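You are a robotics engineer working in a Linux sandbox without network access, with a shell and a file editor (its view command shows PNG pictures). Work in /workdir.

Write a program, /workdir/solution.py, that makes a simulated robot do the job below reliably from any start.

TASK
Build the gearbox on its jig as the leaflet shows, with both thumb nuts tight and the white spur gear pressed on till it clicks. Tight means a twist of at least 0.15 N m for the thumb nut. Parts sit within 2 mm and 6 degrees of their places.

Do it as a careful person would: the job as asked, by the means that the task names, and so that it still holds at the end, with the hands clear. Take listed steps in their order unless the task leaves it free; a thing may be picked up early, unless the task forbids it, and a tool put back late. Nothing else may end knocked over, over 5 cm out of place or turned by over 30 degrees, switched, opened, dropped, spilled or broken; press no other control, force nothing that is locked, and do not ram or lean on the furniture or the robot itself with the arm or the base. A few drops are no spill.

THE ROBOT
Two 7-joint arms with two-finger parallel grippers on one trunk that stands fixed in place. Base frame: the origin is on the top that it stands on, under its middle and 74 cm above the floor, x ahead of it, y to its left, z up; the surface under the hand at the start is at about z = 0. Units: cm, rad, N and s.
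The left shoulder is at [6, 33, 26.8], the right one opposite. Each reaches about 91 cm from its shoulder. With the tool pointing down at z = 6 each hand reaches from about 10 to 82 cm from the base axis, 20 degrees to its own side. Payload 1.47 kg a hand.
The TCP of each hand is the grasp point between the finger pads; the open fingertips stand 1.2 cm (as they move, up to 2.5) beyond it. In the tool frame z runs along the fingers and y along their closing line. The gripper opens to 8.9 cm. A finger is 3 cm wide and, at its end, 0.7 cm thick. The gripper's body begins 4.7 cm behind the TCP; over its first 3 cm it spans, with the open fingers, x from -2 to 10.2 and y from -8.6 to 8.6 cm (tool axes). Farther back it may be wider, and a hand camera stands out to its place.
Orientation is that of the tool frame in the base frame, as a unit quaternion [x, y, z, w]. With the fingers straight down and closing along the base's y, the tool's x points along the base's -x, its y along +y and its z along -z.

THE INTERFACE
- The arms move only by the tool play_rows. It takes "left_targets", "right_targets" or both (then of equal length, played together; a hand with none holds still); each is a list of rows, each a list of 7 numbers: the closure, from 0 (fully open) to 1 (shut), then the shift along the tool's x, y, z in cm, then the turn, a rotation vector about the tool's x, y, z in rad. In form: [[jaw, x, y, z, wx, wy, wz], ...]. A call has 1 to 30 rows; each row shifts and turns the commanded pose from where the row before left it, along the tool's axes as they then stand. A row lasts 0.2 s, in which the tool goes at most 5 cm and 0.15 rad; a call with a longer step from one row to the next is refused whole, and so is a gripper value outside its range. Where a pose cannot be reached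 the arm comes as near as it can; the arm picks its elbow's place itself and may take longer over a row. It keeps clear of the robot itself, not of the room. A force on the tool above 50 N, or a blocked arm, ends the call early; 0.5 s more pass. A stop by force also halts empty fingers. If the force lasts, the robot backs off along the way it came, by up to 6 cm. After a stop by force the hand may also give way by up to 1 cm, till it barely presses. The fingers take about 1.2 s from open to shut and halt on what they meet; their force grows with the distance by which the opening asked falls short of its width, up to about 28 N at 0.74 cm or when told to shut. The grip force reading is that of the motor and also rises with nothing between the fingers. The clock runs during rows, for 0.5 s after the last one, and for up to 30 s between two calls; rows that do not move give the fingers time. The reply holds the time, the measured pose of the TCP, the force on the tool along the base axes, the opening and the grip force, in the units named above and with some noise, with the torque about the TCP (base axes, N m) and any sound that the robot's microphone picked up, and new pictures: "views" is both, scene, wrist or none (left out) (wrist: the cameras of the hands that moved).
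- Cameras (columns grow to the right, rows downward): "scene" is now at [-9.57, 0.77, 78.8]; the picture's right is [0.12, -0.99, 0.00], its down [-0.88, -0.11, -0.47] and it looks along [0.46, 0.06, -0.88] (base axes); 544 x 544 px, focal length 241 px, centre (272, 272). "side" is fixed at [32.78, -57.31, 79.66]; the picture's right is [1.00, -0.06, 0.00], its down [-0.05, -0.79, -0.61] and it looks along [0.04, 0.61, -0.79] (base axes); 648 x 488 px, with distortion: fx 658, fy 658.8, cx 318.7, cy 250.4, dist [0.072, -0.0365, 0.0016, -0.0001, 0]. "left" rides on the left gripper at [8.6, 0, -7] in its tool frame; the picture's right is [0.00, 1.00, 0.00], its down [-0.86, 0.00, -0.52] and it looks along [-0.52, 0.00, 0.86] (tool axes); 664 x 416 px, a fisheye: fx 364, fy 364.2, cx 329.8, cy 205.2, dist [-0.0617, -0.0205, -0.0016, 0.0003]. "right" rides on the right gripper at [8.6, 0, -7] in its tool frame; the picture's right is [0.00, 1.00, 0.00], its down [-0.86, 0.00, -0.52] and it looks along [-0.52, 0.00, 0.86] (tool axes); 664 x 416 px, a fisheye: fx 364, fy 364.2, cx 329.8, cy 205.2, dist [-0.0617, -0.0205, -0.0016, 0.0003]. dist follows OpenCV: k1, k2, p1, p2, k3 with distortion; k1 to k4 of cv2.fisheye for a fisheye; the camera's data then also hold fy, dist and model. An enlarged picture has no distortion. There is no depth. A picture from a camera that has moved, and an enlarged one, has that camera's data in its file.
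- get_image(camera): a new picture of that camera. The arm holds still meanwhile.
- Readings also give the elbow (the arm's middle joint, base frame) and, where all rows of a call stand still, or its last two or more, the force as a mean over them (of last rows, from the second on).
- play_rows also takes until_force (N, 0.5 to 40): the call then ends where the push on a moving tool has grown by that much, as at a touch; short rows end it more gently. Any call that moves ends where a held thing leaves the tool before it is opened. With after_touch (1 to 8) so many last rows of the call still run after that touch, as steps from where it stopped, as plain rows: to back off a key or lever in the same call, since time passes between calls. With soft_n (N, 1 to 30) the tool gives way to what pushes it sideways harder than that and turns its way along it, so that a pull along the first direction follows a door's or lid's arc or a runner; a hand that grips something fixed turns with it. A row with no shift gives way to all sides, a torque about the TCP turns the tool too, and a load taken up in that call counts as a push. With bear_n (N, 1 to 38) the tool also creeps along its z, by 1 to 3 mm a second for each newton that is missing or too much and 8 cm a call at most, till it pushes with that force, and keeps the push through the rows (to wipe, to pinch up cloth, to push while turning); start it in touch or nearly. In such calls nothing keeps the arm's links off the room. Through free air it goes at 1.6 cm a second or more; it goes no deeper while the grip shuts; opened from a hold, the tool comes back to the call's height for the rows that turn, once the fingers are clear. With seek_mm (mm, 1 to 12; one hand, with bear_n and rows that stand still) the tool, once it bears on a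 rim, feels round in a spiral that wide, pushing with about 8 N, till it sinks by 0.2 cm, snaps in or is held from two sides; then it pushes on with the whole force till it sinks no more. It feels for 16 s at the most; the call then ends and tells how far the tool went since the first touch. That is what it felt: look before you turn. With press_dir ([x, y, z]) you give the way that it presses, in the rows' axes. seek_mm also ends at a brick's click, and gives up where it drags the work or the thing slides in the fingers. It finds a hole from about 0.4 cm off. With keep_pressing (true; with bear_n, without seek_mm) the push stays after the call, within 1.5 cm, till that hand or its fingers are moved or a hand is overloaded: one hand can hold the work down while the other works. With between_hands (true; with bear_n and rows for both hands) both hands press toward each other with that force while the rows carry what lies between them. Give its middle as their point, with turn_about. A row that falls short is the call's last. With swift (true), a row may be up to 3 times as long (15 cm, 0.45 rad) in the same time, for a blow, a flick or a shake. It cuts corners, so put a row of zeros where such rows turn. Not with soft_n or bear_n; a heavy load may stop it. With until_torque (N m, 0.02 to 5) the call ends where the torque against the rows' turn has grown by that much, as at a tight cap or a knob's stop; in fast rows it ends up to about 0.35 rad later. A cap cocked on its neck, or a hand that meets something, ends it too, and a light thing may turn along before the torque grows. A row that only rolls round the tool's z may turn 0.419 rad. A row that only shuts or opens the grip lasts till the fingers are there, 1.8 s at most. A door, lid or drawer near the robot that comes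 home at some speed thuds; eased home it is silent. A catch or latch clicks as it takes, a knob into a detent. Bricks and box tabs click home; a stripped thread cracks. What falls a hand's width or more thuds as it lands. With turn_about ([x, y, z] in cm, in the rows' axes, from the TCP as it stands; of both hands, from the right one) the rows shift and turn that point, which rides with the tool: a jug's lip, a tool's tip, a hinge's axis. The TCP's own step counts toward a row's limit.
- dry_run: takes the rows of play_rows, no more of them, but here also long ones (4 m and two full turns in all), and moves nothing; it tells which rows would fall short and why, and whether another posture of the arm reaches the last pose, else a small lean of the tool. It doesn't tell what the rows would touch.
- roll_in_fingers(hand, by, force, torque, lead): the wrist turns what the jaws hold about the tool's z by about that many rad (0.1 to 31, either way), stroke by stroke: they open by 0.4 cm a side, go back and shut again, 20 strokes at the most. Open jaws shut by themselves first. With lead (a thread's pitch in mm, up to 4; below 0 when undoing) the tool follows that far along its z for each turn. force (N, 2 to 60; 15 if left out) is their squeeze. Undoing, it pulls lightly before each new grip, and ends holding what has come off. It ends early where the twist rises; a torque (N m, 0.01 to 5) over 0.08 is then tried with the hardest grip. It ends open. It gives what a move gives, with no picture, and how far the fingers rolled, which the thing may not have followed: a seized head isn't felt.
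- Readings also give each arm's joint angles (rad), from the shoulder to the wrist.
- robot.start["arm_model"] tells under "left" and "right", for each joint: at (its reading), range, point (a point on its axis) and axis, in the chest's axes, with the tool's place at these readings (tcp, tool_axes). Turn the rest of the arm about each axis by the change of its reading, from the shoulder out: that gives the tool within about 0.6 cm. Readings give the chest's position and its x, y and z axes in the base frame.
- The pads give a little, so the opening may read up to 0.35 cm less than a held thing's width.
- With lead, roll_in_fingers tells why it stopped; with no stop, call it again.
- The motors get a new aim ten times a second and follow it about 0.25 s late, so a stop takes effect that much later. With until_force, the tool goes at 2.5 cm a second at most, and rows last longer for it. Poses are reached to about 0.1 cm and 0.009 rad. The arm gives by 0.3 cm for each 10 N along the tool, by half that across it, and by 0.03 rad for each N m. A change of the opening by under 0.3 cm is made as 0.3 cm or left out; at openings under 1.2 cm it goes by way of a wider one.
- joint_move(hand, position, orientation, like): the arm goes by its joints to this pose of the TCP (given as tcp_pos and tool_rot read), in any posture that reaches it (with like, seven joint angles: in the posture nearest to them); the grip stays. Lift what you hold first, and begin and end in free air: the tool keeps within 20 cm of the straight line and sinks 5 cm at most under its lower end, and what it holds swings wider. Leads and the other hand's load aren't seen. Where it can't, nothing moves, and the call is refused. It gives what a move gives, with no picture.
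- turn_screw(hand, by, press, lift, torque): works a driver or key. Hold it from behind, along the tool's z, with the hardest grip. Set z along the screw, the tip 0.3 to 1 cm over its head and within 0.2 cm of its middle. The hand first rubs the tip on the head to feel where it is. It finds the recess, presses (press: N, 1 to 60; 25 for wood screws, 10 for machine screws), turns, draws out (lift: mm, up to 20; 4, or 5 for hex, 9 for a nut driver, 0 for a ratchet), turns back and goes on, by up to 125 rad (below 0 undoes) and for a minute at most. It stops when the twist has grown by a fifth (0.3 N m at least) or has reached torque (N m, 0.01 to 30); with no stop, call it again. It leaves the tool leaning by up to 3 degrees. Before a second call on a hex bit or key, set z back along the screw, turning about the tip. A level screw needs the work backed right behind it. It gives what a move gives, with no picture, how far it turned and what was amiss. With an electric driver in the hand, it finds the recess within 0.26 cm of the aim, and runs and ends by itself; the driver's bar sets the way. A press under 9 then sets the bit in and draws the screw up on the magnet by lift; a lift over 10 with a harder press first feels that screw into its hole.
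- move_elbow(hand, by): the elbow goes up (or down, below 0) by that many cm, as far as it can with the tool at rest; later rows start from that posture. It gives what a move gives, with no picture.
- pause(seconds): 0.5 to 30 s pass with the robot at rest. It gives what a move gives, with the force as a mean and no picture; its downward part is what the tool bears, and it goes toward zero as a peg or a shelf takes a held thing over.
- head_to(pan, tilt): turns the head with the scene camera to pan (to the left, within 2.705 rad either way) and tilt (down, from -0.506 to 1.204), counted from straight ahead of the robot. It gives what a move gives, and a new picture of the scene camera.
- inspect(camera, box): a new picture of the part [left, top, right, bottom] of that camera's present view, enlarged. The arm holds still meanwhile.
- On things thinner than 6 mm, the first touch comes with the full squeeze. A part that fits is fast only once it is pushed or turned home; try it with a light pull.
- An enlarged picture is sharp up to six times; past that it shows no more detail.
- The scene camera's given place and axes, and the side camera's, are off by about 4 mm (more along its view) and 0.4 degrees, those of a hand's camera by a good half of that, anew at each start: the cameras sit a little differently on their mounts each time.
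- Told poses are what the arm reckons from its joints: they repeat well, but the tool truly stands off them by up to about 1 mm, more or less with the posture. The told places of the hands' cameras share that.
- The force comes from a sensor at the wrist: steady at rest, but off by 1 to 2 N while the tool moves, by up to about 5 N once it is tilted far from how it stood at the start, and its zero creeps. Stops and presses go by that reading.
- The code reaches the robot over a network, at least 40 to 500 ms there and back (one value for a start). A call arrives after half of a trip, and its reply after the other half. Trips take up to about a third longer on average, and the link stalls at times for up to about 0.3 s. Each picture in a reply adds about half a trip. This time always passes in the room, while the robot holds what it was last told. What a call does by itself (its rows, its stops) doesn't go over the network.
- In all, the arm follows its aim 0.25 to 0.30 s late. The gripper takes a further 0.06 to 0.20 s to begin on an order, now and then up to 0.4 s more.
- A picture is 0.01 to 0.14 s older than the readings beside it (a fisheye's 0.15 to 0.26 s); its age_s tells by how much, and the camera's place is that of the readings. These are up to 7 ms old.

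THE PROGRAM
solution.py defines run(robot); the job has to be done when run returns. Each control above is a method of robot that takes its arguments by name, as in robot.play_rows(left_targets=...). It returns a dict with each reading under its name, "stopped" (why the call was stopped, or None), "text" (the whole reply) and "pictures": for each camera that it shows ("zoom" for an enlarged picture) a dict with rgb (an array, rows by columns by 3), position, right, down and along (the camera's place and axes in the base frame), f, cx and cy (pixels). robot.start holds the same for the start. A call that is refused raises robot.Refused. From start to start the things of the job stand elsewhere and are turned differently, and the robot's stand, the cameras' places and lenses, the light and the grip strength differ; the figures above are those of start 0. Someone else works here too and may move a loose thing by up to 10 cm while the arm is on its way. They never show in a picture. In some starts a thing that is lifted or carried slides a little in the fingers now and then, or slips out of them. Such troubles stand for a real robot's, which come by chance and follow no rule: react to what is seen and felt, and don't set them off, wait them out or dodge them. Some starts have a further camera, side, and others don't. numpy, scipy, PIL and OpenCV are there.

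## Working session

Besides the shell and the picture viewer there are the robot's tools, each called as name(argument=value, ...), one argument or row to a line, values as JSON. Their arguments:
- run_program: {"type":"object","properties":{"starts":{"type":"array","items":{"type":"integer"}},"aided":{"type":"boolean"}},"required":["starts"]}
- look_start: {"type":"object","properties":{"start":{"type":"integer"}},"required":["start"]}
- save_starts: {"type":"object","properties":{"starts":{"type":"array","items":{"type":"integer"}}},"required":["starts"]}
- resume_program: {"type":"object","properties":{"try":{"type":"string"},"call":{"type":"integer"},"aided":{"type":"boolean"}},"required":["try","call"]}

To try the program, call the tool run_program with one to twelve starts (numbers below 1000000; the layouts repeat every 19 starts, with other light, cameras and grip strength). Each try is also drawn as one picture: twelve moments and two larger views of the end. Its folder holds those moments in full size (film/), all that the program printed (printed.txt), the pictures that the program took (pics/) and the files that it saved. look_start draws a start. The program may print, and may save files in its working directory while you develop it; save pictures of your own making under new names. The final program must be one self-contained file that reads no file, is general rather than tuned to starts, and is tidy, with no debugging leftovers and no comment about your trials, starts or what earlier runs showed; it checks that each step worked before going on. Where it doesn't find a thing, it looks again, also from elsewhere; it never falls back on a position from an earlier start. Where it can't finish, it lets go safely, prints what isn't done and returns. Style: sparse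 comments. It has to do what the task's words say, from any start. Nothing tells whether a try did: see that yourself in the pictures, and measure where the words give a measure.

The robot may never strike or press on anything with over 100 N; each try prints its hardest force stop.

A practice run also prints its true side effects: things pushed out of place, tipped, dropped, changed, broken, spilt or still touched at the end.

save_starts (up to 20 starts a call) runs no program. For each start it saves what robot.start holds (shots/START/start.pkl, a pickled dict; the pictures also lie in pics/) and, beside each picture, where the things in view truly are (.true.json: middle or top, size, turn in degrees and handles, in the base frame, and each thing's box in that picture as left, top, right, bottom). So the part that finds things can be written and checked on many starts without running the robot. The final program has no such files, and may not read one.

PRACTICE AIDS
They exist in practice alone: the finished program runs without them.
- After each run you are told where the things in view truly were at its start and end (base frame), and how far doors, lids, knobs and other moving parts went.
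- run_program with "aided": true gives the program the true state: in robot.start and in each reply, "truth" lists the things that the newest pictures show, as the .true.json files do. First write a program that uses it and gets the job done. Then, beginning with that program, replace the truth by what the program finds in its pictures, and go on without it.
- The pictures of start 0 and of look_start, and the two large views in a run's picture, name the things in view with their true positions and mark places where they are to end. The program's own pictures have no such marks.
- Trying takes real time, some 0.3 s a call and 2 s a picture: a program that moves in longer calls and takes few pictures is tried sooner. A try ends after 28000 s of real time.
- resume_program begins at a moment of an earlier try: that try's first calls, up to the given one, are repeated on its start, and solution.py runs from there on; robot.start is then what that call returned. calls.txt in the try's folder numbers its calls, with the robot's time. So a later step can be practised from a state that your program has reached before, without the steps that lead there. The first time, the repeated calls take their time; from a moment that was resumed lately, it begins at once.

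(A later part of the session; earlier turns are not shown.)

run_program(
  starts=[0,1,13,17],
  aided=true,
)

```text
start 0: the program ran to its end; ended at 1109 s after 413 calls; force stops 0; side effects: none; picture: runs/027_start0/film.png
truly, at the start (base frame, cm): gearbox bearing middle [19.7, 23.8, 1.7], turned -77.0 degrees; gearbox bearing middle [24.4, 24.9, 1.7], turned -77.0 degrees; gearbox bearing middle [29.0, 26.0, 1.7], turned -77.0 degrees; gearbox bearing middle [20.8, 19.1, 1.7], turned -77.0 degrees; gearbox bearing middle [25.5, 20.2, 1.7], turned -77.0 degrees; gearbox bearing middle [30.2, 21.3, 1.7], turned -77.0 degrees; output gear middle [20.3, 3.3, 2.1], turned -2.0 degrees; idler gear middle [37.2, -3.7, 2.1], turned 74.0 degrees; input gear middle [37.4, 17.9, 2.6], turned -68.0 degrees; top plate middle [44.8, 1.7, 0.5], turned -106.0 degrees; thumb nut middle [44.9, 17.2, 0.6], turned -42.0 degrees; thumb nut middle [41.0, -20.5, 0.6], turned -2.0 degrees; spur gear middle [39.1, -19.0, 2.0], turned 19.0 degrees; gear block middle [30.8, -17.2, 0.6], turned -104.0 degrees; bearing board middle [24.9, 22.5, 0.8], turned -77.0 degrees; gearbox leaflet middle [62.4, 14.7, 13.3], turned -88.0 degrees
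truly, at the end (base frame, cm): gearbox bearing middle [29.5, 9.6, 6.2], turned -90.0 degrees; gearbox bearing middle [29.5, 2.4, 6.2], turned -50.0 degrees; gearbox bearing middle [29.5, 6.0, 6.2], turned -104.0 degrees; gearbox bearing middle [29.5, 9.6, 2.8], turned -96.0 degrees; gearbox bearing middle [29.5, 2.4, 2.8], turned -77.0 degrees; gearbox bearing middle [29.5, 6.0, 2.8], turned -92.0 degrees; output gear middle [29.5, 2.4, 4.6], turned 4.0 degrees; idler gear middle [29.5, 6.0, 4.6], turned 71.0 degrees; input gear middle [29.5, 9.6, 5.1], turned -92.0 degrees; top plate middle [29.5, 6.0, 5.9], turned -90.0 degrees; thumb nut middle [29.5, -1.6, 6.9], turned -53.0 degrees; thumb nut middle [29.5, 13.6, 6.9], turned 16.0 degrees; spur gear middle [29.5, 9.6, 7.4], turned 60.0 degrees

start 1: the program ran to its end; ended at 1646 s after 624 calls; force stops 0; side effects: none; picture: runs/027_start1/film.png
truly, at the start (base frame, cm): gearbox bearing middle [22.3, 58.3, 1.7], turned -98.0 degrees; gearbox bearing middle [27.0, 57.7, 1.7], turned -98.0 degrees; gearbox bearing middle [31.8, 57.0, 1.7], turned -98.0 degrees; gearbox bearing middle [21.6, 53.5, 1.7], turned -98.0 degrees; gearbox bearing middle [26.4, 52.9, 1.7], turned -98.0 degrees; gearbox bearing middle [31.1, 52.3, 1.7], turned -98.0 degrees; output gear middle [34.9, 36.3, 2.1], turned -29.0 degrees; idler gear middle [12.0, 18.0, 1.8], turned 57.0 degrees; input gear middle [49.2, 11.4, 2.6], turned -5.0 degrees; top plate middle [7.6, 55.7, 0.5], turned -67.0 degrees; thumb nut middle [15.1, 30.6, 0.6], turned 32.0 degrees; thumb nut middle [37.7, 12.0, 0.6], turned -33.0 degrees; spur gear middle [32.8, 25.1, 0.8], turned -43.0 degrees; light bar middle [40.5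, -10.0, 1.1], turned 0.0 degrees; sand board middle [24.0, -6.1, 1.7], turned 0.0 degrees; clamp nut middle [35.0, -13.0, 0.6], turned -90.0 degrees
truly, at the end (base frame, cm): gearbox bearing middle [24.5, 34.6, 6.2], turned -83.0 degrees; gearbox bearing middle [24.5, 27.4, 6.2], turned -128.0 degrees; gearbox bearing middle [24.5, 31.0, 6.2], turned -128.0 degrees; gearbox bearing middle [24.5, 34.6, 2.8], turned -67.0 degrees; gearbox bearing middle [24.5, 27.4, 2.8], turned -53.0 degrees; gearbox bearing middle [24.5, 31.0, 2.8], turned -68.0 degrees; output gear middle [24.5, 27.4, 4.6], turned -58.0 degrees; idler gear middle [24.5, 31.0, 4.6], turned 42.0 degrees; input gear middle [24.5, 34.6, 5.1], turned 2.0 degrees; top plate middle [24.6, 31.0, 5.9], turned 90.0 degrees; thumb nut middle [24.5, 38.6, 6.9], turned -71.0 degrees; thumb nut middle [24.5, 23.4, 6.9], turned -21.0 degrees; spur gear middle [24.5, 34.6, 7.4], turned -43.0 degrees
right thumb nut: the thumb nut could not be grasped where it lay
right thumb nut: the grasp of the thumb nut failed
left thumb nut: the thumb nut could not be grasped where it lay
left thumb nut: the grasp of the thumb nut failed
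left thumb nut: the thumb nut could not be grasped where it lay
left thumb nut: no room for the hand
left thumb nut: no loose thumb nut was found

start 13: the program ran to its end; ended at 1177 s after 407 calls; force stops 0; side effects: none; picture: runs/027_start13/film.png
truly, at the start (base frame, cm): gearbox bearing middle [22.1, 20.6, 1.7], turned -89.0 degrees; gearbox bearing middle [26.9, 20.6, 1.7], turned -89.0 degrees; gearbox bearing middle [31.7, 20.7, 1.7], turned -89.0 degrees; gearbox bearing middle [22.2, 15.8, 1.7], turned -89.0 degrees; gearbox bearing middle [27.0, 15.8, 1.7], turned -89.0 degrees; gearbox bearing middle [31.8, 15.9, 1.7], turned -89.0 degrees; output gear middle [35.0, -6.0, 2.1], turned -60.0 degrees; idler gear middle [22.4, -9.2, 1.8], turned -179.0 degrees; input gear middle [42.9, -0.3, 2.3], turned 10.0 degrees; top plate middle [43.4, -1.4, 0.5], turned -86.0 degrees; thumb nut middle [45.4, 15.9, 0.6], turned 160.0 degrees; thumb nut middle [36.6, 1.9, 0.6], turned -160.0 degrees; spur gear middle [35.0, -18.6, 1.6], turned 148.0 degrees; gear block middle [27.1, -24.2, 0.6], turned -92.0 degrees; bearing board middle [27.0, 18.2, 0.8], turned -89.0 degrees; gearbox leaflet middle [62.0, 3.2, 13.3], turned -87.0 degrees
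truly, at the end (base frame, cm): gearbox bearing middle [29.5, -0.4, 6.2], turned -99.0 degrees; gearbox bearing middle [29.5, -0.4, 2.8], turned 56.0 degrees; gearbox bearing middle [29.5, -4.0, 6.2], turned -60.0 degrees; gearbox bearing middle [29.6, -7.6, 6.2], turned -174.0 degrees; gearbox bearing middle [29.5, -7.6, 2.8], turned -91.0 degrees; gearbox bearing middle [29.5, -4.0, 2.8], turned -119.0 degrees; output gear middle [29.5, -7.6, 4.6], turned -41.0 degrees; idler gear middle [29.5, -4.0, 4.6], turned 153.0 degrees; input gear middle [29.5, -0.4, 5.1], turned 41.0 degrees; top plate middle [29.6, -4.0, 5.9], turned -90.0 degrees; thumb nut middle [29.5, 3.6, 6.9], turned 147.0 degrees; thumb nut middle [29.5, -11.6, 6.9], turned -175.0 degrees; spur gear middle [29.5, -0.4, 7.4], turned 179.0 degrees
lower input bearing: the bearing slipped out
lower input bearing: the grasp of the bearing failed
lower input bearing: the bearing slipped out

start 17: the program ran to its end; ended at 1239 s after 477 calls; force stops 0; side effects: none; picture: runs/027_start17/film.png
truly, at the start (base frame, cm): gearbox bearing middle [33.3, 21.1, 1.7], turned -86.0 degrees; gearbox bearing middle [38.1, 21.4, 1.7], turned -86.0 degrees; gearbox bearing middle [42.9, 21.8, 1.7], turned -86.0 degrees; gearbox bearing middle [33.6, 16.3, 1.7], turned -86.0 degrees; gearbox bearing middle [38.4, 16.7, 1.7], turned -86.0 degrees; gearbox bearing middle [43.2, 17.0, 1.7], turned -86.0 degrees; output gear middle [38.3, 3.9, 2.1], turned 71.0 degrees; idler gear middle [21.1, -12.9, 2.1], turned -151.0 degrees; input gear middle [41.3, -23.1, 2.6], turned 77.0 degrees; top plate middle [41.4, -7.4, 0.5], turned -109.0 degrees; thumb nut middle [12.2, 25.9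, 0.6], turned 101.0 degrees; thumb nut middle [46.4, -31.1, 0.6], turned -125.0 degrees; spur gear middle [18.4, -30.1, 1.6], turned -17.0 degrees; bearing board middle [38.2, 19.1, 0.8], turned -86.0 degrees; gearbox leaflet middle [59.5, -3.6, 13.3], turned -95.0 degrees; gear block middle [25.9, -25.4, 0.6], turned -87.0 degrees
truly, at the end (base frame, cm): gearbox bearing middle [29.5, -7.5, 6.2], turned -120.0 degrees; gearbox bearing middle [29.5, -3.9, 6.2], turned -52.0 degrees; gearbox bearing middle [29.5, -0.3, 6.2], turned -68.0 degrees; gearbox bearing middle [29.5, -7.6, 2.8], turned -115.0 degrees; gearbox bearing middle [29.5, -4.0, 2.8], turned -97.0 degrees; gearbox bearing middle [29.5, -0.4, 2.8], turned -135.0 degrees; output gear middle [29.5, -7.5, 4.6], turned 64.0 degrees; idler gear middle [29.5, -4.0, 4.6], turned 177.0 degrees; input gear middle [29.5, -0.4, 5.1], turned 108.0 degrees; top plate middle [29.6, -3.9, 5.9], turned -90.0 degrees; thumb nut middle [29.5, 3.6, 6.9], turned 121.0 degrees; thumb nut middle [29.5, -11.6, 6.9], turned -105.0 degrees; spur gear middle [29.5, -0.3, 7.4], turned 136.0 degrees
lower input bearing: the bearing slipped out
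left thumb nut: the thumb nut could not be grasped where it lay
left thumb nut: the thumb nut could not be grasped where it lay
spur gear: the spur gear had to be set down
spur gear: the spur gear slipped out
```

```bash
cd /workdir; grep -n '!!\|MOUNT' runs/027_start1/log.txt | cut -c1-120; grep -n '!!\|MOUNT' runs/027_start13/log.txt | cut -c1-120 | head -12;  grep -n '!!\|MOUNT' runs/027_start17/log.txt | cut -c1-120
```

```text
37:> MOUNT lower output bearing
84:> MOUNT lower idler bearing
128:> MOUNT lower input bearing
172:> MOUNT output gear
211:> MOUNT idler gear
253:> MOUNT input gear
310:> MOUNT top plate
377:> MOUNT upper output bearing
424:> MOUNT upper idler bearing
471:> MOUNT upper input bearing
515:> MOUNT right thumb nut
524:!! right thumb nut: the thumb nut could not be grasped where it lay
527:> MOUNT right thumb nut
550:!! right thumb nut: the grasp of the thumb nut failed
553:> MOUNT right thumb nut
605:> MOUNT left thumb nut
630:!! left thumb nut: the thumb nut could not be grasped where it lay
633:> MOUNT left thumb nut
655:!! left thumb nut: the grasp of the thumb nut failed
658:> MOUNT left thumb nut
681:!! left thumb nut: the thumb nut could not be grasped where it lay
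684:> MOUNT left thumb nut
717:!! left thumb nut: no room for the hand
720:> MOUNT left thumb nut
967:!! left thumb nut: no loose thumb nut was found
993:> MOUNT spur gear
35:> MOUNT lower output bearing
80:> MOUNT lower idler bearing
123:> MOUNT lower input bearing
144:!! lower input bearing: the bearing slipped out
161:> MOUNT lower input bearing
184:!! lower input bearing: the grasp of the bearing failed
197:> MOUNT lower input bearing
218:!! lower input bearing: the bearing slipped out
235:> MOUNT lower input bearing
277:> MOUNT output gear
315:> MOUNT idler gear
356:> MOUNT input gear
36:> MOUNT lower output bearing
83:> MOUNT lower idler bearing
129:> MOUNT lower input bearing
153:!! lower input bearing: the bearing slipped out
170:> MOUNT lower input bearing
213:> MOUNT output gear
251:> MOUNT idler gear
290:> MOUNT input gear
329:> MOUNT top plate
366:> MOUNT upper output bearing
412:> MOUNT upper idler bearing
459:> MOUNT upper input bearing
506:> MOUNT right thumb nut
556:> MOUNT left thumb nut
565:!! left thumb nut: the thumb nut could not be grasped where it lay
568:> MOUNT left thumb nut
594:!! left thumb nut: the thumb nut could not be grasped where it lay
597:> MOUNT left thumb nut
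648:> MOUNT spur gear
687:!! spur gear: the spur gear had to be set down
700:> MOUNT spur gear
736:!! spur gear: the spur gear slipped out
771:> MOUNT spur gear
```

```bash
cd /workdir && W=200 tools/lg 027_start13 123 262
```

```text
> MOUNT lower input bearing
> take beari[22.23 15.69 1.55] t0 s1.33
 plan_grasp: right 0.83 hold 0 open 3.6 direct 1 pitch 0.00 tilt 0.00
 [81] t161 jm r [23.54 15.34 10.75]
 pic82 locate: beari[22.22 15.79 1.72] t0 s0.88 TRUE d[0.02 -0.01 0.02] t0
 plan_grasp: right 0.59 hold 0 open 3.6 direct 1 pitch 0.00 tilt 0.00
 [83] t164 r [23.5 15.34 10.74] f [0.2 -0.1 -0.3] w 3.56 
 [84] t166 jm r [22.22 15.79 9.47]
 pic85 sharpen: beari[22.15 15.82 1.64] t1 s0.78 TRUE d[-0.05 0.02 -0.06] t0
> close [22.16 15.82 4.01]
 [86] t173 r [22.24 15.84 4.08] f [0. -0.2 0.] w 3.56 {uf4.5}
 [87] t175 r [22.24 15.83 4.09] f [0.1 -0.1 0.1] w 2.2 
 [88] t178 r [22.12 15.83 7.06] f [0. -0.2 -0.4] w 2.2 {uf12}
 [89] t179 r [22.18 15.85 9.86] f [0.2 -0.2 -0.4] w 2.2 
> insert bearing
 pic90 check_hold: in tool [-0.04 0. 2.77] axis [0.01 -0.02 -1.] s0.74 TRUE d[-0.05 0.03 0.04] t0
 [91] t181 jm r [26.98 7.91 11.44]
 [92] t182 pause r [23.48 14. 10.36] f [0.2 0.1 -0.3] w 0.0 {seconds: 0.6}
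!! lower input bearing: the bearing slipped out
> recover
 [93] t184 r [23.48 14. 10.36] f [0.3 0. -0.3] w 0.0 
> glance [23.46 13.98 0.]
 [94] t185 jm r [29.81 15.66 17.72]
 pic95 absorb: gear [27,-24,0.6:1.32 42,-39,0.6:1.04] beari[27,18,0.6:1.30 27,-27,0.6:1.02] top p[43,-1,0.5:1.47] idler[22,-9,2.0:0.89] outpu[35,-6,2.1:0.94 37,3,2.6:0.26] spur [35,-19,1.6:0.96 11,28,2.2:0.
> make_good
 [96] t195 jm r [30.77 0. 11.95]
> in_place bearing
 pic97 assembly: d [0.01 -0.01 0.] yaw 0.0003
 height_on_seat: inf beari[29.74 -0.23 3.14] t8 s0.28 TRUE d[0.24 3.77 0.34] t0
 [98] t197 jm r [30.77 0.01 11.95]
 pic99 locate: beari[29.91 -0.27 2.97] t8 s0.30 TRUE d[0.41 3.73 0.17] t0
 make_good: False
> MOUNT lower input bearing
> take beari[21.77 13.09 0.8] t26 s1.23
 plan_grasp: right 1.37 hold 0 open 3.6 direct 1 pitch 0.20 tilt 0.25
 plan_grasp: left 1.49 hold 0 open 3.6 direct 1 pitch 0.00 tilt 0.45
 [100] t202 jm r [23.07 13.43 10.]
 pic101 locate: beari[21.7 13.06 0.77] t25 s0.84 TRUE d[-0. 0.06 -0.03] t25
 plan_grasp: right 1.45 hold 0 open 3.6 direct 1 pitch 0.20 tilt 0.23
 plan_grasp: left 1.75 hold 0 open 3.6 direct 1 pitch 0.00 tilt 0.43
 [102] t207 r [23.05 13.48 10.01] f [0.3 -0.2 -0.3] w 3.6 
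 [103] t209 jm r [21.76 11.15 9.76]
 pic104 sharpen: beari[21.66 13.07 0.71] t24 s0.86 TRUE d[-0.04 0.07 -0.09] t25
> close [21.67 11.74 2.82]
 [105] t216 r [21.68 11.69 2.84] f [0.1 -0.2 0.1] w 3.6 {uf4.5}
 [106] t218 r [21.67 11.68 2.82] f [0. -0.1 0.] w 0.0 
 [107] t220 r [21.68 11.68 2.84] f [0.1 -0.1 0.2] w 3.6 
 [108] t221 r [21.78 11.16 5.22] f [0.4 0.1 0.1] w 3.6 
 [109] t222 r [21.8 11.06 9.73] f [0.2 -0.1 0.] w 3.6 
> glance [21.66 13.07 0.71]
 [110] t224 jm r [21.66 19.62 18.43]
 pic111 absorb: gear [27,-24,0.6:1.32 42,-39,0.6:1.04] beari[27,18,0.6:1.34 27,-27,0.6:1.02] top p[43,-1,0.5:1.47] idler[22,-9,2.0:0.89] outpu[35,-6,2.1:0.94 36,4,2.7:0.40] spur [35,-19,1.6:0.96 30,7,2.4:0.7
!! lower input bearing: the grasp of the bearing failed
> recover
 [112] t233 r [21.64 19.62 18.41] f [0.2 -0.1 -0.2] w 3.6 
> make_good
 [113] t236 jm r [29.82 0.96 11.95]
> in_place bearing
 pic114 assembly: d [-0.02 -0. 0.02] yaw 0.0004
 height_on_seat: inf beari[29.49 -0.16 3.08] t3 s0.21 TRUE d[-0.01 3.84 0.28] t0
 [115] t239 jm r [29.82 0.96 11.95]
 pic116 locate: beari[29.51 -3.8 2.9] t1 s0.89 TRUE d[0.01 0.2 0.1] t0
 make_good: False
> MOUNT lower input bearing
> take beari[26.84 20.71 1.75] t11 s1.31
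 plan_grasp: right 0.99 hold 0 open 3.6 direct 1 pitch 0.00 tilt 0.19
 [117] t243 jm r [26.49 22.01 10.95]
 pic118 locate: beari[26.84 20.75 1.66] t1 s0.87 TRUE d[-0.06 0.15 -0.04] t0
 plan_grasp: right 0.59 hold 0 open 3.6 direct 1 pitch 0.00 tilt 0.00
 [119] t246 jm r [26.84 20.75 9.47]
 pic120 sharpen: beari[26.88 20.69 1.66] t1 s0.89 TRUE d[-0.02 0.09 -0.04] t0
> close [26.88 20.69 4.01]
 [121] t253 r [26.87 20.62 4.05] f [0.2 -0.4 0.] w 3.6 {uf4.5}
 [122] t254 r [26.87 20.62 4.06] f [0.5 -0.5 0.3] w 2.2 
 [123] t257 r [26.9 20.68 7.08] f [0.4 -0.3 -0.2] w 2.2 {uf12}
 [124] t258 r [26.87 20.63 9.8] f [0.2 -0.3 -0.2] w 2.2 
> insert bearing
 pic125 check_hold: in tool [0.02 -0.01 2.78] axis [0.01 0. -1.] s0.76 TRUE d[-0.05 -0.06 -0.03] t0
 [126] t260 jm r [29.61 10.35 11.97]
 [127] t262 jm r [29.47 -0.4 12.19] stopped (right hand): the held thing left the tool; the commanded pose is now the measured one
 [128] t263 pause r [29.49 -0.22 12.24] f [0.4 -0.4 0.] w 0.0 {seconds: 0.6}
!! lower input bearing: the bearing slipped out
> recover
 [129] t264 r [29.49 -0.22 12.25] f [0.4 -0.3 0.] w 0.0 
> glance [29.48 -0.15 0.]
 [130] t266 jm r [24.83 4.5 17.72]
 pic131 absorb: gear [27,-24,0.6:1.32 42,-39,0.6:1.04] beari[27,18,0.6:1.34 27,-27,0.6:1.02] top p[43,-1,0.5:1.47] idler[22,-9,2.0:0.98] outpu[35,-6,2.1:0.94] spur [35,-19,1.6:0.96 31,16,2.1:0.74] beari[16,8
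> make_good
 [132] t277 jm r [28.3 0.33 11.95]
> in_place bearing
 pic133 assembly: d [-0.02 0. 0.] yaw -0.0024
 height_on_seat: inf beari[29.18 -0.24 3.16] t6 s0.28 TRUE d[-0.32 3.76 0.36] t0
 [134] t279 jm r [28.3 0.33 11.95]
 pic135 locate: beari[28.88 0.12 3.35] t2 s0.34 TRUE d[-0.62 4.12 0.55] t0
 make_good: False
> MOUNT lower input bearing
> take beari[20.61 6.19 0.35] t0 s1.32
 plan_grasp: right 0.55 hold 0 open 3.6 direct 1 pitch 0.00 tilt 0.00
 [136] t282 jm r [19.3 6.54 9.55]
 pic137 locate: beari[20.55 6.18 0.4] t1 s0.88 TRUE d[-0.05 0.08 -0.] t180
 plan_grasp: right 0.58 hold 0 open 3.6 direct 1 pitch 0.00 tilt 0.00
 [138] t286 r [19.32 6.54 9.54] f [0.4 -0.4 -0.3] w 3.6 
 [139] t289 jm r [20.55 6.18 9.47]
 pic140 sharpen: beari[20.61 6.16 0.33] t1 s0.86 TRUE d[0.01 0.06 -0.07] t180
> close [20.61 6.17 2.69]
 [141] t295 r [20.59 6.16 2.59] f [0.3 -0.3 -0.3] w 3.6 {uf4.5}
 [142] t297 r [20.59 6.15 2.58] f [0.2 -0.3 -0.3] w 2.2 
 [143] t300 r [20.58 6.17 5.66] f [0.5 0.1 -0.5] w 2.2 {uf12}
 [144] t301 r [20.62 6.14 9.54] f [0.4 -0.3 -0.5] w 2.2 
> insert bearing
 pic145 check_hold: in tool [0.01 -0. 2.6] axis [0.02 -0. -1.] s0.75 TRUE d[-0.08 0.06 -0.01] t180
 [146] t304 jm r [29.47 -0.4 12.]
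 [147] t306 r [29.44 -0.4 6.72] f [0.6 -0.3 -0.4] w 2.2 {uf5}
 pic148 check_hold: in tool [-0. -0. 2.61] axis [0.03 -0. -1.] s0.77 TRUE d[-0.06 0.05 -0.04] t179
 assembly: d [-0.02 0.02 -0.] yaw -0.0011
 line_up: goal [29.45 -0.39 5.01]
 [149] t308 r [29.46 -0.42 6.15] f [0.2 -0.1 -0.3] w 2.2 {uf5}
 [150] t311 r [29.48 -0.38 5.5] f [0.2 -0.3 0.3] w 2.2 {uf3.5} STOP9
 [151] t312 pause r [29.48 -0.37 5.5] f [0.1 -0.6 0.1] w 2.2 {seconds: 0.6}
```

```bash
cd /workdir && grep -n '!!\|MOUNT' runs/021_start13/log.txt | cut -c1-120 | head -20; W=200 tools/lg 027_start17 129 156; grep -h -A3 "held thing left" runs/027_start*/calls.txt | head -20
```

```text
35:> MOUNT lower output bearing
80:> MOUNT lower idler bearing
124:> MOUNT lower input bearing
167:> MOUNT output gear
204:> MOUNT idler gear
245:> MOUNT input gear
304:!! input gear: the input gear is not where it was
307:> MOUNT input gear
346:!! input gear: the input gear is not where it was
349:> MOUNT input gear
388:!! input gear: the input gear is not where it was
391:> MOUNT input gear
430:!! input gear: the input gear is not where it was
433:> MOUNT input gear
472:!! input gear: the input gear is not where it was
475:> MOUNT input gear
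514:!! input gear: the input gear is not where it was
517:> MOUNT input gear
556:!! input gear: the input gear is not where it was
559:> MOUNT input gear
> MOUNT lower input bearing
> take beari[43.29 16.93 1.55] t0 s1.29
 plan_grasp: left 1.24 hold 0 open 3.6 direct 1 pitch 0.00 tilt 0.00
 plan_grasp: right 1.09 hold 0 open 3.6 direct 1 pitch 0.00 tilt 0.00
 [85] t165 jm r [43.64 15.62 10.75]
 pic86 locate: beari[43.2 16.94 1.58] t1 s0.83 TRUE d[0. -0.06 -0.12] t0
 plan_grasp: left 1.26 hold 0 open 3.6 direct 1 pitch 0.00 tilt 0.00
 plan_grasp: right 0.58 hold 0 open 3.6 direct 1 pitch 0.00 tilt 0.00
 [87] t169 r [43.63 15.65 10.79] f [-0.5 0.1 -0.1] w 3.59 
 [88] t171 jm r [43.2 16.94 9.47]
 pic89 sharpen: beari[43.19 17. 1.55] t1 s0.85 TRUE d[-0.01 -0. -0.15] t0
> close [43.23 16.99 3.97]
 [90] t178 r [43.18 16.92 3.95] f [-0.6 0.2 -0.6] w 3.59 {uf4.5}
 [91] t179 r [43.21 16.92 4.] f [-0.5 0.1 0.] w 2.21 
 [92] t182 r [43.19 17.02 7.01] f [-0.6 0.1 -0.5] w 2.21 {uf12}
 [93] t183 r [43.21 16.98 9.75] f [-0.6 0.2 -0.7] w 2.21 
> insert bearing
 pic94 check_hold: in tool [0. 0.02 2.75] axis [0.02 0.01 -1.] s0.77 TRUE d[0.01 -0.05 -0.05] t1
 [95] t185 jm r [40.26 13.41 11.49]
 [96] t186 jm r [37.03 9.19 12.51] heard: thud stopped (right hand): the held thing left the tool; the commanded pose is now the measured one
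 [97] t188 pause r [37.02 9.2 12.55] f [-0.3 0.3 -0.4] w 0.0 {seconds: 0.6}
!! lower input bearing: the bearing slipped out
> recover
 [98] t188 r [37.02 9.2 12.55] f [-0.3 0.4 -0.5] w 0.0 
> glance [37.06 9.14 0.]
```

```bash
cd /workdir && W=200 tools/lg 027_start17 648 815
```

```text
> MOUNT spur gear
> take spur [18.46 -29.84 1.62] t22 s0.93
 plan_grasp: right 7.56 hold 1 open 6.1 direct 0 pitch 0.80 tilt 0.53
 plan_grasp: left 7.97 hold 1 open 6.1 direct 0 pitch 0.80 tilt 0.53
 [374] t1049 jm r [31.78 -3.97 19.16]
 [375] t1050 jm r [32.35 -11.52 22.57]
 [376] t1051 jm r [31.41 -18.54 24.75]
 [377] t1052 jm r [29.4 -24.48 25.16]
 [378] t1053 jm r [26.86 -28.88 23.68]
 [379] t1054 jm r [24.24 -31.37 20.97]
 [380] t1056 jm r [21.77 -31.97 17.62]
 [381] t1057 jm r [19.45 -30.83 14.25]
 pic382 locate: spur [18.39 -30.09 1.5] t21 s0.68 TRUE d[-0.01 0.01 -0.1] t21
 plan_grasp: right 8.20 hold 1 open 6.1 direct 0 pitch 0.80 tilt 0.44
 plan_grasp: left 8.34 hold 1 open 6.1 direct 0 pitch 0.80 tilt 0.44
 [383] t1062 r [19.46 -30.77 14.26] f [-0.2 0.9 -0.3] w 6.09 
 [384] t1063 jm r [19.46 -30.8 17.22]
 [385] t1067 jm r [19.66 -29.49 9.66]
 pic386 sharpen: spur [18.37 -30.15 1.55] t22 s0.59 TRUE d[-0.03 -0.05 -0.05] t21
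> close [18.65 -29.95 3.3]
 [387] t1074 r [18.7 -29.95 3.32] f [-0.3 0.9 -0.5] w 6.09 {uf4.5}
 [388] t1076 r [18.7 -29.96 3.32] f [-0.3 0.6 -0.4] w 4.72 
 [389] t1078 r [18.68 -29.9 6.29] f [-0.3 0.9 -0.8] w 4.72 {uf12}
 [390] t1080 r [18.63 -29.9 10.33] f [-0.5 1. -1.1] w 4.72 
> insert spur gear
 pic391 check_hold: in tool [0.99 0.03 2.29] axis [-0.73 -0.03 -0.69] s0.61 TRUE d[0.01 -0.01 -0.02] t22
 insert: False
> put_down
 pic392 check_hold: in tool [0.99 0.02 2.29] axis [-0.73 -0.03 -0.69] s0.63 TRUE d[0.01 -0.01 -0.02] t22
 [393] t1085 jm r [14.35 -12.76 11.]
 [394] t1091 r [14.35 -12.8 2.95] f [-0.5 1.3 0.] w 4.72 {uf3} STOP30
 [395] t1093 pause r [14.36 -12.8 2.95] f [-0.4 1.2 -0.2] w 4.72 {seconds: 0.6}
 [396] t1094 r [14.36 -12.8 2.95] f [-0.4 1.2 -0.3] w 5.71 
 [397] t1095 r [13.35 -11.99 5.1] f [-0.1 1.4 -0.4] w 5.71 
 [398] t1097 r [13.35 -11.99 11.67] f [-0.3 1.3 -0.7] w 5.71 
!! spur gear: the spur gear had to be set down
> recover
 [399] t1098 r [13.34 -11.97 11.66] f [-0.2 1.4 -0.6] w 5.71 
> make_good
 [400] t1100 jm r [28.86 0.84 16.61]
> in_place spur gear
 pic401 assembly: d [0.06 0.06 -0.02] yaw -0.0021
 height_on_seat: inf spur [29.76 -0.34 8.79] t4 s0.11 TRUE d[15.16 12.76 7.99] t0
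 [402] t1102 jm r [28.86 0.84 16.61]
 pic403 locate: spur [27.75 -0.21 1.22] t8 s0.29 TRUE d[13.15 12.89 0.42] t0
 make_good: False
> MOUNT spur gear
> take spur [14.8 -13.18 1.25] t15 s2.00
 plan_grasp: right 2.05 hold 0 open 3.1 direct 1 pitch 0.00 tilt 0.26
 plan_grasp: left 1.49 hold 0 open 3.1 direct 1 pitch 0.00 tilt 0.26
 [404] t1110 jm r [37.79 -5.3 31.68]
 [405] t1111 jm r [39.77 -17.2 46.76]
 [406] t1113 jm r [32.17 -28.75 59.02]
 [407] t1115 jm r [17.7 -33.01 66.13]
 [408] t1118 jm l [41.31 13.25 45.49]
 [409] t1120 jm l [29.53 -3.92 12.]
 pic410 [411] t1123 jm l [29.54 -3.92 12.]
 pic412 [413] t1126 jm l [29.53 -3.91 12.]
 pic414 [415] t1129 jm l [29.53 -3.91 12.]
 pic416 use: left [29.52 -3.98 0.] [0.17 0.03 -0.01] mount [0.04 0.11 -0.21 0.02 -0.07 -0.03][0.24 0.29 0.27 0.27]
 [417] t1134 jm l [15.47 -12.01 10.45]
 pic418 locate: spur [14.61 -13.14 0.72] t0 s0.70 TRUE d[0.01 -0.04 -0.08] t0
 plan_grasp: left 0.63 hold 0 open 3.1 direct 1 pitch 0.00 tilt 0.00
 [419] t1139 l [15.45 -11.97 10.47] f [0.1 -0.1 -0.1] w 3.09 
 [420] t1141 jm l [14.6 -13.13 9.5]
 pic421 sharpen: spur [14.59 -13.16 0.69] t0 s0.72 TRUE d[-0.01 -0.06 -0.11] t0
> close [14.59 -13.16 3.16]
 [422] t1148 l [14.59 -13.14 3.13] f [0.1 -0.1 0.1] w 3.09 {uf4.5}
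 [423] t1149 l [14.6 -13.16 3.16] f [0.1 -0.4 0.7] w 1.68 
 [424] t1152 l [14.58 -13.15 6.14] f [0. -0.1 -0.3] w 1.68 {uf12}
 [425] t1153 l [14.59 -13.17 10.31] f [0.2 -0.1 -0.3] w 1.68 
> insert spur gear
 pic426 check_hold: in tool [-0.02 -0.01 3.26] axis [-0. -0. -1.] s0.55 TRUE d[-0.04 -0.06 -0.15] t0
 [427] t1155 jm l [29.55 -0.41 12.66]
 [428] t1156 pause r [17.83 -32.96 66.08] f [-0.5 1.2 -0.5] w 5.71 {seconds: 0.6}
!! spur gear: the spur gear slipped out
> recover
 [429] t1158 l [22.51 -8.06 11.43] f [0.2 -0.2 0.1] w 0.0 
> glance [22.53 -8.04 0.]
 [430] t1159 jm l [28.25 -4.73 17.71]
 pic431 absorb: gear [26,-25,0.6:1.36 39,21,0.6:1.24] beari[38,19,0.6:1.29 29,-25,0.6:1.08] top p[] idler[] outpu[] spur [11,28,2.3:0.73 31,-18,3.5:0.66] beari[] thumb[] input[] unseen 160
> survey
 [432] t1165 jm l [37.18 2.05 33.25]
 [433] t1167 jm l [38.61 13.49 48.04]
 [434] t1168 jm l [31.52 25.17 59.69]
 [435] t1170 jm l [17.69 33.01 66.13]
 pic436 pic437 pic438 pic439 pic440 pic441 pic442 pic443 pic444 pic445 absorb: gear [26,-25,0.6:1.46 42,-44,0.6:1.04] beari[38,19,0.6:1.48 29,-25,0.6:1.07] top p[] idler[] outpu[] spur [17,-11,0.8:1.24 33,21,2.1:0.73] beari[] thumb[] input[] unseen 186
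 survey: err [0.74 -0.77 0.]
> make_good
 [446] t1182 jm l [38.97 15.03 47.06]
 [447] t1184 jm l [30.86 -0.39 16.6]
> in_place spur gear
 pic448 assembly: d [0.08 0.04 0.01] yaw -0.0017
 height_on_seat: inf spur [29.54 -0.25 8.62] t8 s0.05 TRUE d[12.34 10.95 7.82] t0
 [449] t1187 jm l [30.87 -0.39 16.6]
 pic450 locate: spur [31.88 -2.94 1.25] t73 s0.45 TRUE d[14.68 8.26 0.45] t0
 make_good: False
> MOUNT spur gear
> take spur [17.33 -11.08 0.8] t0 s1.24
 plan_grasp: left 0.71 hold 0 open 3.1 direct 1 pitch 0.00 tilt 0.00
 [451] t1190 jm l [18.63 -11.42 10.]
 pic452 locate: spur [17.16 -11.23 0.7] t0 s0.71 TRUE d[-0.04 -0.03 -0.1] t0
 plan_grasp: left 0.62 hold 0 open 3.1 direct 1 pitch 0.00 tilt 0.00
 [453] t1194 l [18.61 -11.39 9.97] f [0.1 -0.1 0.1] w 3.09 
 [454] t1196 jm l [17.15 -11.23 9.5]
 pic455 sharpen: spur [17.2 -11.23 0.72] t0 s0.74 TRUE d[-0. -0.03 -0.08] t0
> close [17.2 -11.23 3.19]
 [456] t1202 l [17.26 -11.23 3.2] f [0.1 -0.2 0.2] w 3.09 {uf4.5}
 [457] t1204 l [17.26 -11.22 3.2] f [0.2 -0.1 0.5] w 1.68 
 [458] t1207 l [17.25 -11.19 6.22] f [0.1 -0.3 0.] w 1.68 {uf12}
 [459] t1208 l [17.26 -11.19 10.34] f [-0.1 0. 0.] w 1.68 
> insert spur gear
 pic460 check_hold: in tool [-0.01 -0.08 3.26] axis [-0. 0.04 -1.] s0.55 TRUE d[0.01 0.04 -0.02] t0
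 [461] t1211 jm l [29.57 -0.38 12.66]
 [462] t1212 l [29.56 -0.35 12.14] f [0. -0.1 0.] w 1.68 {uf5}
 pic463 check_hold: in tool [-0. -0.11 3.23] axis [0. 0.06 -1.] s0.46 TRUE d[0.03 0.03 -0.09] t2
 assembly: d [0.08 0.05 0.01] yaw -0.0032
 line_up: goal [29.65 -0.29 9.85]
 [464] t1214 l [29.69 -0.25 11.53] f [-0.1 -0.1 0.] w 1.68 {uf5}
 [465] t1217 l [29.68 -0.29 10.67] f [0.3 0.1 0.4] w 1.68 {uf3.5} STOP11
 [466] t1218 pause r [17.81 -33.02 66.07] f [-0.4 1.1 -0.5] w 5.71 {seconds: 0.6}
 [467] t1223 l [29.75 -0.27 9.93] f [0.2 0.6 3.3] w 1.68 {bear_n: 4, soft_n: 2}
 insert: True
 [468] t1226 l [29.72 -0.27 9.78] f [-0.5 1.7 20.4] w 1.68 {bear_n: 20, soft_n: 2} heard: snap
 [469] t1228 l [29.62 -0.12 9.78] f [2.8 -3.3 1.7] w 1.68 {bear_n: 1.5}
 press_spur: True
 [470] t1229 l [29.62 -0.13 9.77] f [0.1 0. 0.2] w 2.69 
 [471] t1231 l [29.44 0.12 10.99] f [0.2 0.1 -0.1] w 2.69 
 [472] t1232 l [29.44 0.12 15.24] f [0.2 0.1 -0.2] w 2.69 
> in_place spur gear
 pic473 assembly: d [0.07 0.04 0.02] yaw -0.0014
 height_on_seat: -0.05 spur [29.55 -0.32 7.38] t1 s0.73 TRUE d[0.05 -0.02 -0.02] t1
 mount: DONE
 [474] t1234 jm l [37.54 4.86 30.73]
 [475] t1235 jm l [38.72 14.47 46.24]
 [476] t1237 jm l [31.64 25.2 58.89]
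 [477] t1238 jm l [17.69 33.01 66.13]
```

```bash
cd /workdir && W=180 tools/lg 027_start1 515 722
```

```text
> MOUNT right thumb nut
> take thumb[15.16 30.72 0.6] t0 s1.38
 plan_grasp: left inf
 plan_grasp: right inf
 [304] t678 jm l [20.37 30.72 12.19]
 pic305 locate: thumb[15.1 30.69 0.53] t1 s0.82 TRUE d[0. 0.09 -0.07] t0
 plan_grasp: left inf
 plan_grasp: right inf
!! right thumb nut: the thumb nut could not be grasped where it lay
> recover
 [306] t682 l [20.37 30.72 12.19] f [-0.4 0.6 0.] w 1.27 
> MOUNT right thumb nut
> take thumb[37.72 12.2 0.6] t0 s1.37
 plan_grasp: left 1.03 hold 0 open 3.4 direct 1 pitch 0.00 tilt 0.00
 plan_grasp: right 1.42 hold 0 open 3.4 direct 1 pitch 0.00 tilt 0.00
 [307] t695 jm l [38.67 11.24 9.8]
 pic308 locate: thumb[37.68 12.02 0.54] t1 s0.83 TRUE d[-0.02 0.02 -0.06] t0
 plan_grasp: left 0.58 hold 0 open 3.4 direct 1 pitch 0.00 tilt 0.00
 plan_grasp: right 1.41 hold 0 open 3.4 direct 1 pitch 0.00 tilt 0.00
 [309] t703 l [38.67 11.23 9.76] f [-0.2 0.7 0.6] w 3.41 
 [310] t705 jm l [37.68 12.02 9.48]
 pic311 sharpen: thumb[37.71 12.02 0.63] t1 s0.77 TRUE d[0.01 0.02 0.03] t0
> close [37.71 12.02 2.85]
 [312] t712 l [37.68 12. 2.82] f [-0.3 0.5 0.5] w 3.41 {uf4.5}
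 [313] t713 l [37.67 12.01 2.82] f [-0.3 0.6 0.3] w 0.0 
 [314] t715 l [37.67 12.01 2.82] f [-0.4 0.7 0.4] w 3.41 
 [315] t716 l [37.65 12.04 5.32] f [-0.4 0.6 0.3] w 3.41 
 [316] t717 l [37.67 11.99 9.43] f [-0.2 0.5 0.1] w 3.41 
> glance [37.71 12.02 0.63]
 [317] t718 jm l [36. 5.67 18.35]
 pic318 absorb: gear [17,7,0.6:1.38 37,-9,0.6:1.17] beari[27,56,0.6:1.40 19,9,0.6:1.06] top p[] idler[] outpu[] spur [33,25,0.9:1.13 43,18,2.4:0.74] beari[] thumb[47,14,0.7:1.27 15,31,0.5
!! right thumb nut: the grasp of the thumb nut failed
> recover
 [319] t723 l [35.97 5.7 18.3] f [-0.3 0.8 0.3] w 3.41 
> MOUNT right thumb nut
> take thumb[46.86 13.55 0.66] t3 s1.27
 plan_grasp: left 1.54 hold 0 open 3.4 direct 1 pitch 0.20 tilt 0.15
 plan_grasp: right 2.44 hold 0 open 3.4 direct 1 pitch 0.40 tilt 0.38
 [320] t731 jm l [47.21 12.25 9.86]
 pic321 locate: thumb[46.9 13.61 0.63] t1 s0.83 TRUE d[0. 0.01 0.03] t0
 plan_grasp: left 1.20 hold 0 open 3.4 direct 1 pitch 0.20 tilt 0.20
 plan_grasp: right 1.86 hold 0 open 3.4 direct 1 pitch 0.20 tilt 0.20
 [322] t739 jm l [47.13 12.25 12.82]
 [323] t741 jm l [46.26 12.97 9.67]
 pic324 sharpen: thumb[46.92 13.61 0.73] t1 s0.77 TRUE d[0.02 0.01 0.13] t0
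> close [46.63 13.32 2.91]
 [325] t747 l [46.68 13.42 2.89] f [-0.4 0.3 0.5] w 3.41 {uf4.5}
 [326] t749 l [46.6 13.34 2.89] f [-0.4 0.5 0.3] w 2.0 
 [327] t752 l [46.62 13.38 5.88] f [-0.5 0.5 0.] w 2.0 {uf12}
 [328] t753 l [46.64 13.33 10.68] f [-0.2 0.5 -0.1] w 2.0 
> insert thumb nut
 pic329 check_hold: in tool [0.15 -0. 2.88] axis [-0.2 0. -0.98] s0.82 TRUE d[0.04 0.04 0.02] t0
 [330] t755 jm l [40.78 15.41 13.1]
 [331] t756 jm l [34.97 17.83 14.16]
 [332] t757 jm l [29.44 20.48 13.87]
 [333] t759 jm l [24.39 23.1 12.25]
 [334] t760 l [24.42 23.08 11.53] f [-0.5 0.5 0.] w 2.0 {uf5}
 pic335 check_hold: in tool [0.15 -0. 2.88] axis [-0.2 0. -0.98] s0.81 TRUE d[0.03 0.12 -0.02] t1
 assembly: d [0.06 0.04 0.01] yaw -0.0021
 line_up: goal [24.43 23.14 9.11]
 [336] t762 l [24.47 23.13 10.93] f [-0.4 0.5 0.1] w 2.0 {uf5}
 [337] t764 l [24.5 23.09 10.19] f [-0.8 0.1 -0.3] w 2.0 {uf3.5} STOP11
 [338] t766 pause r [17.73 -32.91 66.09] f [-0.8 -0.2 0.1] w 1.72 {seconds: 0.6}
 [339] t770 l [24.44 23.11 9.75] f [-0.3 0.6 4.] w 2.0 {bear_n: 4, soft_n: 2}
 insert: True
 [340] t771 l [24.41 23.14 9.7] f [-0.4 0.3 0.4] w 3.0 
 [341] t772 l [24.39 23.12 10.75] f [-0.5 0.5 -0.1] w 3.0 
 [342] t773 jm l [24.49 23.53 10.63]
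 pic343 assembly: d [0.07 -0.02 0.] yaw -0.0016
 [344] t775 l [24.6 23.53 9.64] f [-0.4 0.6 0.7] w 3.0 {uf4.5}
 [345] t837 roll_ l [24.49 23.46 9.53] f [-0.5 0.3 0.1] w 2.96 {by: 25, force: 15, torque: 0.2, lead: 1.0} fingers rolled: 18.151 strokes: 7
 [346] t897 roll_ l [24.4 23.47 9.42] f [-0.4 0.4 0.3] w 2.96 {by: 25, force: 15, torque: 0.2, lead: 1.0} fingers rolled: 15.708 strokes: 6
 [347] t940 roll_ l [24.52 23.41 9.35] f [-0.6 0.5 0.2] w 3.0 {by: 25, force: 15, torque: 0.2, lead: 1.0} fingers rolled: 4.032 strokes: 5 the twist at the wrist rose to the torque
 tighten: True
 [348] t942 l [24.52 23.42 10.88] f [-0.5 0.5 -0.1] w 3.0 
 [349] t943 l [24.5 23.42 15.51] f [-0.5 0.5 0.2] w 3.0 
> in_place thumb nut
 pic350 assembly: d [0.09 0.03 0.03] yaw -0.0007
 height_on_seat: 0.16 thumb[24.57 23.48 7.04] t2 s0.60 TRUE d[0.07 0.08 0.14] t0
 mount: DONE
> MOUNT left thumb nut
> take thumb[15.1 30.69 0.53] t0 s1.06
 plan_grasp: left inf
 plan_grasp: right inf
 [351] t947 jm l [19.62 28.08 12.12]
 pic352 locate: thumb[15.08 30.77 0.53] t0 s0.81 TRUE d[-0.02 0.17 -0.07] t0
 plan_grasp: left inf
 plan_grasp: right inf
> drag thumb[15.08 30.77 0.53] t0 s1.06
 [353] t951 l [19.71 28.05 12.13] f [-0.8 0.1 -0.5] w 0.0 
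 [354] t954 jm l [17.57 25.85 9.21]
 [355] t960 l [16.41 30.26 3.74] f [-0.8 -0.5 -0.8] w 0.0 {uf4}
 [356] t962 l [16.46 30.21 3.39] f [-0.6 -0.7 -0.5] w 0.0 {uf4} STOP6
 [357] t967 l [17.55 25.97 3.39] f [-0.6 2. 4.8] w 0.0 {bear_n: 5}
 [358] t968 l [17.58 25.76 3.82] f [-0.7 -0.6 -1.] w 0.0 
 [359] t970 l [17.55 25.79 9.08] f [-0.6 -0.6 -1.] w 0.0 
> glance [16.24 26.42 0.53]
 [360] t971 jm l [19.36 25.45 11.35]
 [361] t972 jm l [20.78 25.22 13.63]
 [362] t973 jm l [21.84 24.96 15.93]
 [363] t974 jm l [22.6 24.72 18.26]
 pic364 absorb: gear [17,7,0.6:1.38 37,-9,0.6:1.17] beari[27,56,0.6:1.40 19,9,0.6:1.06] top p[] idler[] outpu[] spur [33,25,1.0:1.15 43,18,2.4:0.74] beari[] thumb[16,26,0.6:1.35] input[] 
 drag: dragged
!! left thumb nut: the thumb nut could not be grasped where it lay
> recover
 [365] t980 l [22.62 24.68 18.31] f [-0.7 0.4 0.] w 0.0 
> MOUNT left thumb nut
> take thumb[16.35 26.5 0.6] t0 s1.35
 plan_grasp: left 2.99 hold 0 open 2.7 direct 1 pitch 0.60 tilt 0.60
 plan_grasp: right 2.64 hold 0 open 3.4 direct 1 pitch 0.20 tilt 0.20
 [366] t988 jm l [20.04 22.81 12.19]
 pic367 locate: thumb[16.25 26.49 0.55] t0 s0.81 TRUE d[0.05 0.19 -0.05] t0
 plan_grasp: left 2.87 hold 0 open 2.7 direct 1 pitch 0.60 tilt 0.60
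 plan_grasp: right 2.67 hold 0 open 3.4 direct 1 pitch 0.20 tilt 0.20
 [368] t996 l [20. 22.84 12.18] f [-0.6 0. 0.] w 2.68 
 [369] t997 jm l [16.26 24.57 9.79]
 pic370 sharpen: thumb[16.32 26.45 0.62] t1 s0.78 TRUE d[0.12 0.15 0.02] t0
> close [16.32 25.94 2.93]
 [371] t1004 l [16.3 25.8 3.33] f [-2.3 0.1 0.9] w 2.68 {uf4.5} STOP27
 [372] t1005 l [16.3 24.49 4.98] f [-0.5 -0.5 -0.5] w 2.68 
 [373] t1006 l [16.31 24.48 9.77] f [-0.8 -0.2 -0.6] w 2.68 
> glance [16.32 26.45 0.62]
 [374] t1007 jm l [18.26 22.41 13.66]
 [375] t1008 jm l [19.61 20.75 18.34]
 pic376 absorb: gear [17,7,0.6:1.38 37,-9,0.6:1.17] beari[27,56,0.6:1.40 19,9,0.6:1.06] top p[] idler[] outpu[] spur [33,25,1.0:1.15 43,18,2.4:0.74] beari[] thumb[16,26,0.6:2.00] input[] 
!! left thumb nut: the grasp of the thumb nut failed
> recover
 [377] t1012 l [19.6 20.79 18.31] f [-0.7 0.4 0.3] w 2.68 
> MOUNT left thumb nut
> take thumb[16.32 26.45 0.62] t0 s2.00
 plan_grasp: left 3.13 hold 0 open 2.7 direct 1 pitch 0.40 tilt 0.40
 plan_grasp: right 2.64 hold 0 open 3.4 direct 1 pitch 0.20 tilt 0.20
 [378] t1019 jm l [17.67 32.99 66.14]
 [379] t1022 jm r [41.03 -2.01 47.51]
 [380] t1024 jm r [18.93 21.93 12.21]
 pic381 locate: thumb[16.06 26.18 0.5] t1 s0.80 TRUE d[-0.14 -0.12 -0.1] t0
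 plan_grasp: right 2.04 hold 0 open 3.4 direct 1 pitch 0.20 tilt 0.20
 plan_grasp: left 3.54 hold 0 open 3.4 direct 1 pitch 0.40 tilt 0.40
 [382] t1031 r [18.97 21.88 12.23] f [-0.2 -1.8 -0.3] w 3.31 
 [383] t1033 jm r [17.74 26.62 9.67]
 pic384 sharpen: thumb[16.07 26.31 0.39] t1 s0.71 TRUE d[-0.13 0.01 -0.21] t0
 plan_grasp: right 2.69 hold 0 open 2.7 direct 1 pitch 0.40 tilt 0.40
 plan_grasp: left 3.68 hold 0 open 2.7 direct 1 pitch 0.40 tilt 0.40
 [385] t1037 r [17.74 26.61 9.69] f [-0.7 -1.6 -0.8] w 2.64 
 [386] t1039 jm r [16.87 25.51 9.8]
 pic387 sharpen: thumb[15.86 26.66 0.06] t3 s0.59 TRUE d[-0.34 0.36 -0.54] t0
 plan_grasp: right inf
 plan_grasp: left inf
!! left thumb nut: the thumb nut could not be grasped where it lay
> recover
 [388] t1042 r [16.88 25.51 9.79] f [-0.5 -2. -0.4] w 2.64 
> MOUNT left thumb nut
> take thumb[15.86 26.66 0.06] t0 s1.06
 plan_grasp: right inf
 plan_grasp: left inf
 [389] t1045 jm r [19.54 22.97 11.65]
 pic390 locate: thumb[16.2 26.36 0.62] t0 s0.83 TRUE d[-0. 0.06 0.02] t0
 plan_grasp: right 1.80 hold 0 open 3.4 direct 1 pitch 0.20 tilt 0.20
 plan_grasp: left 3.43 hold 0 open 3.4 direct 1 pitch 0.80 tilt 0.80
 [391] t1050 r [19.52 22.99 11.64] f [-0.6 -1.9 -0.5] w 3.35 
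 [392] t1052 jm r [17.88 26.81 9.67]
 pic393 sharpen: thumb[16.29 26.35 0.61] t0 s0.78 TRUE d[0.09 0.05 0.01] t0
> close [17.49 26.67 2.87]
 [394] t1059 r [17.53 26.68 2.83] f [-1. -1.9 -1.] w 3.35 {uf4.5}
 [395] t1060 r [17.51 26.67 2.91] f [-1.1 -1.7 -0.5] w 2.0 
 [396] t1063 r [17.56 26.71 5.87] f [-0.9 -1.5 -0.9] w 2.0 {uf12}
 [397] t1065 r [17.51 26.73 9.89] f [-0.7 -1.5 -1.] w 2.0 
> insert thumb nut
 pic398 check_hold: in tool [-0.68 -0.02 3.08] axis [-0.2 -0.01 -0.98] s0.85 TRUE d[0.07 0.03 0.01] t0
 [399] t1069 jm r [24.79 37.41 12.28]
 [400] t1070 r [24.83 37.4 11.63] f [-0.7 -1.5 -0.7] w 2.0 {uf5}
 pic401 check_hold: in tool [-0.67 -0.01 3.08] axis [-0.2 -0.01 -0.98] s0.81 TRUE d[0.05 -0.07 0.04] t1
 assembly: d [0.01 -0.05 -0.] yaw -0.0001
 line_up: goal [24.8 37.37 9.19]
 [402] t1071 r [24.82 37.39 10.99] f [-0.7 -1.4 -0.8] w 2.0 {uf5}
 [403] t1074 r [24.8 37.33 9.86] f [-1.1 -2.9 -0.6] w 2.0 {uf3.5} STOP12
 [404] t1076 pause r [24.8 37.33 9.86] f [-1.2 -3.2 -0.8] w 2.0 {seconds: 0.6}
 insert: True
 [405] t1077 r [24.82 37.37 9.87] f [-0.8 -1.6 -0.6] w 2.96 
 [406] t1078 r [24.81 37.31 10.87] f [-0.6 -1.7 -0.7] w 2.96 
!! left thumb nut: no room for the hand
> recover
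 [407] t1079 r [24.82 37.35 10.87] f [-0.7 -1.4 -0.6] w 2.96 
> MOUNT left thumb nut
> survey
 [408] t1081 jm r [34.95 31.68 23.36]
```

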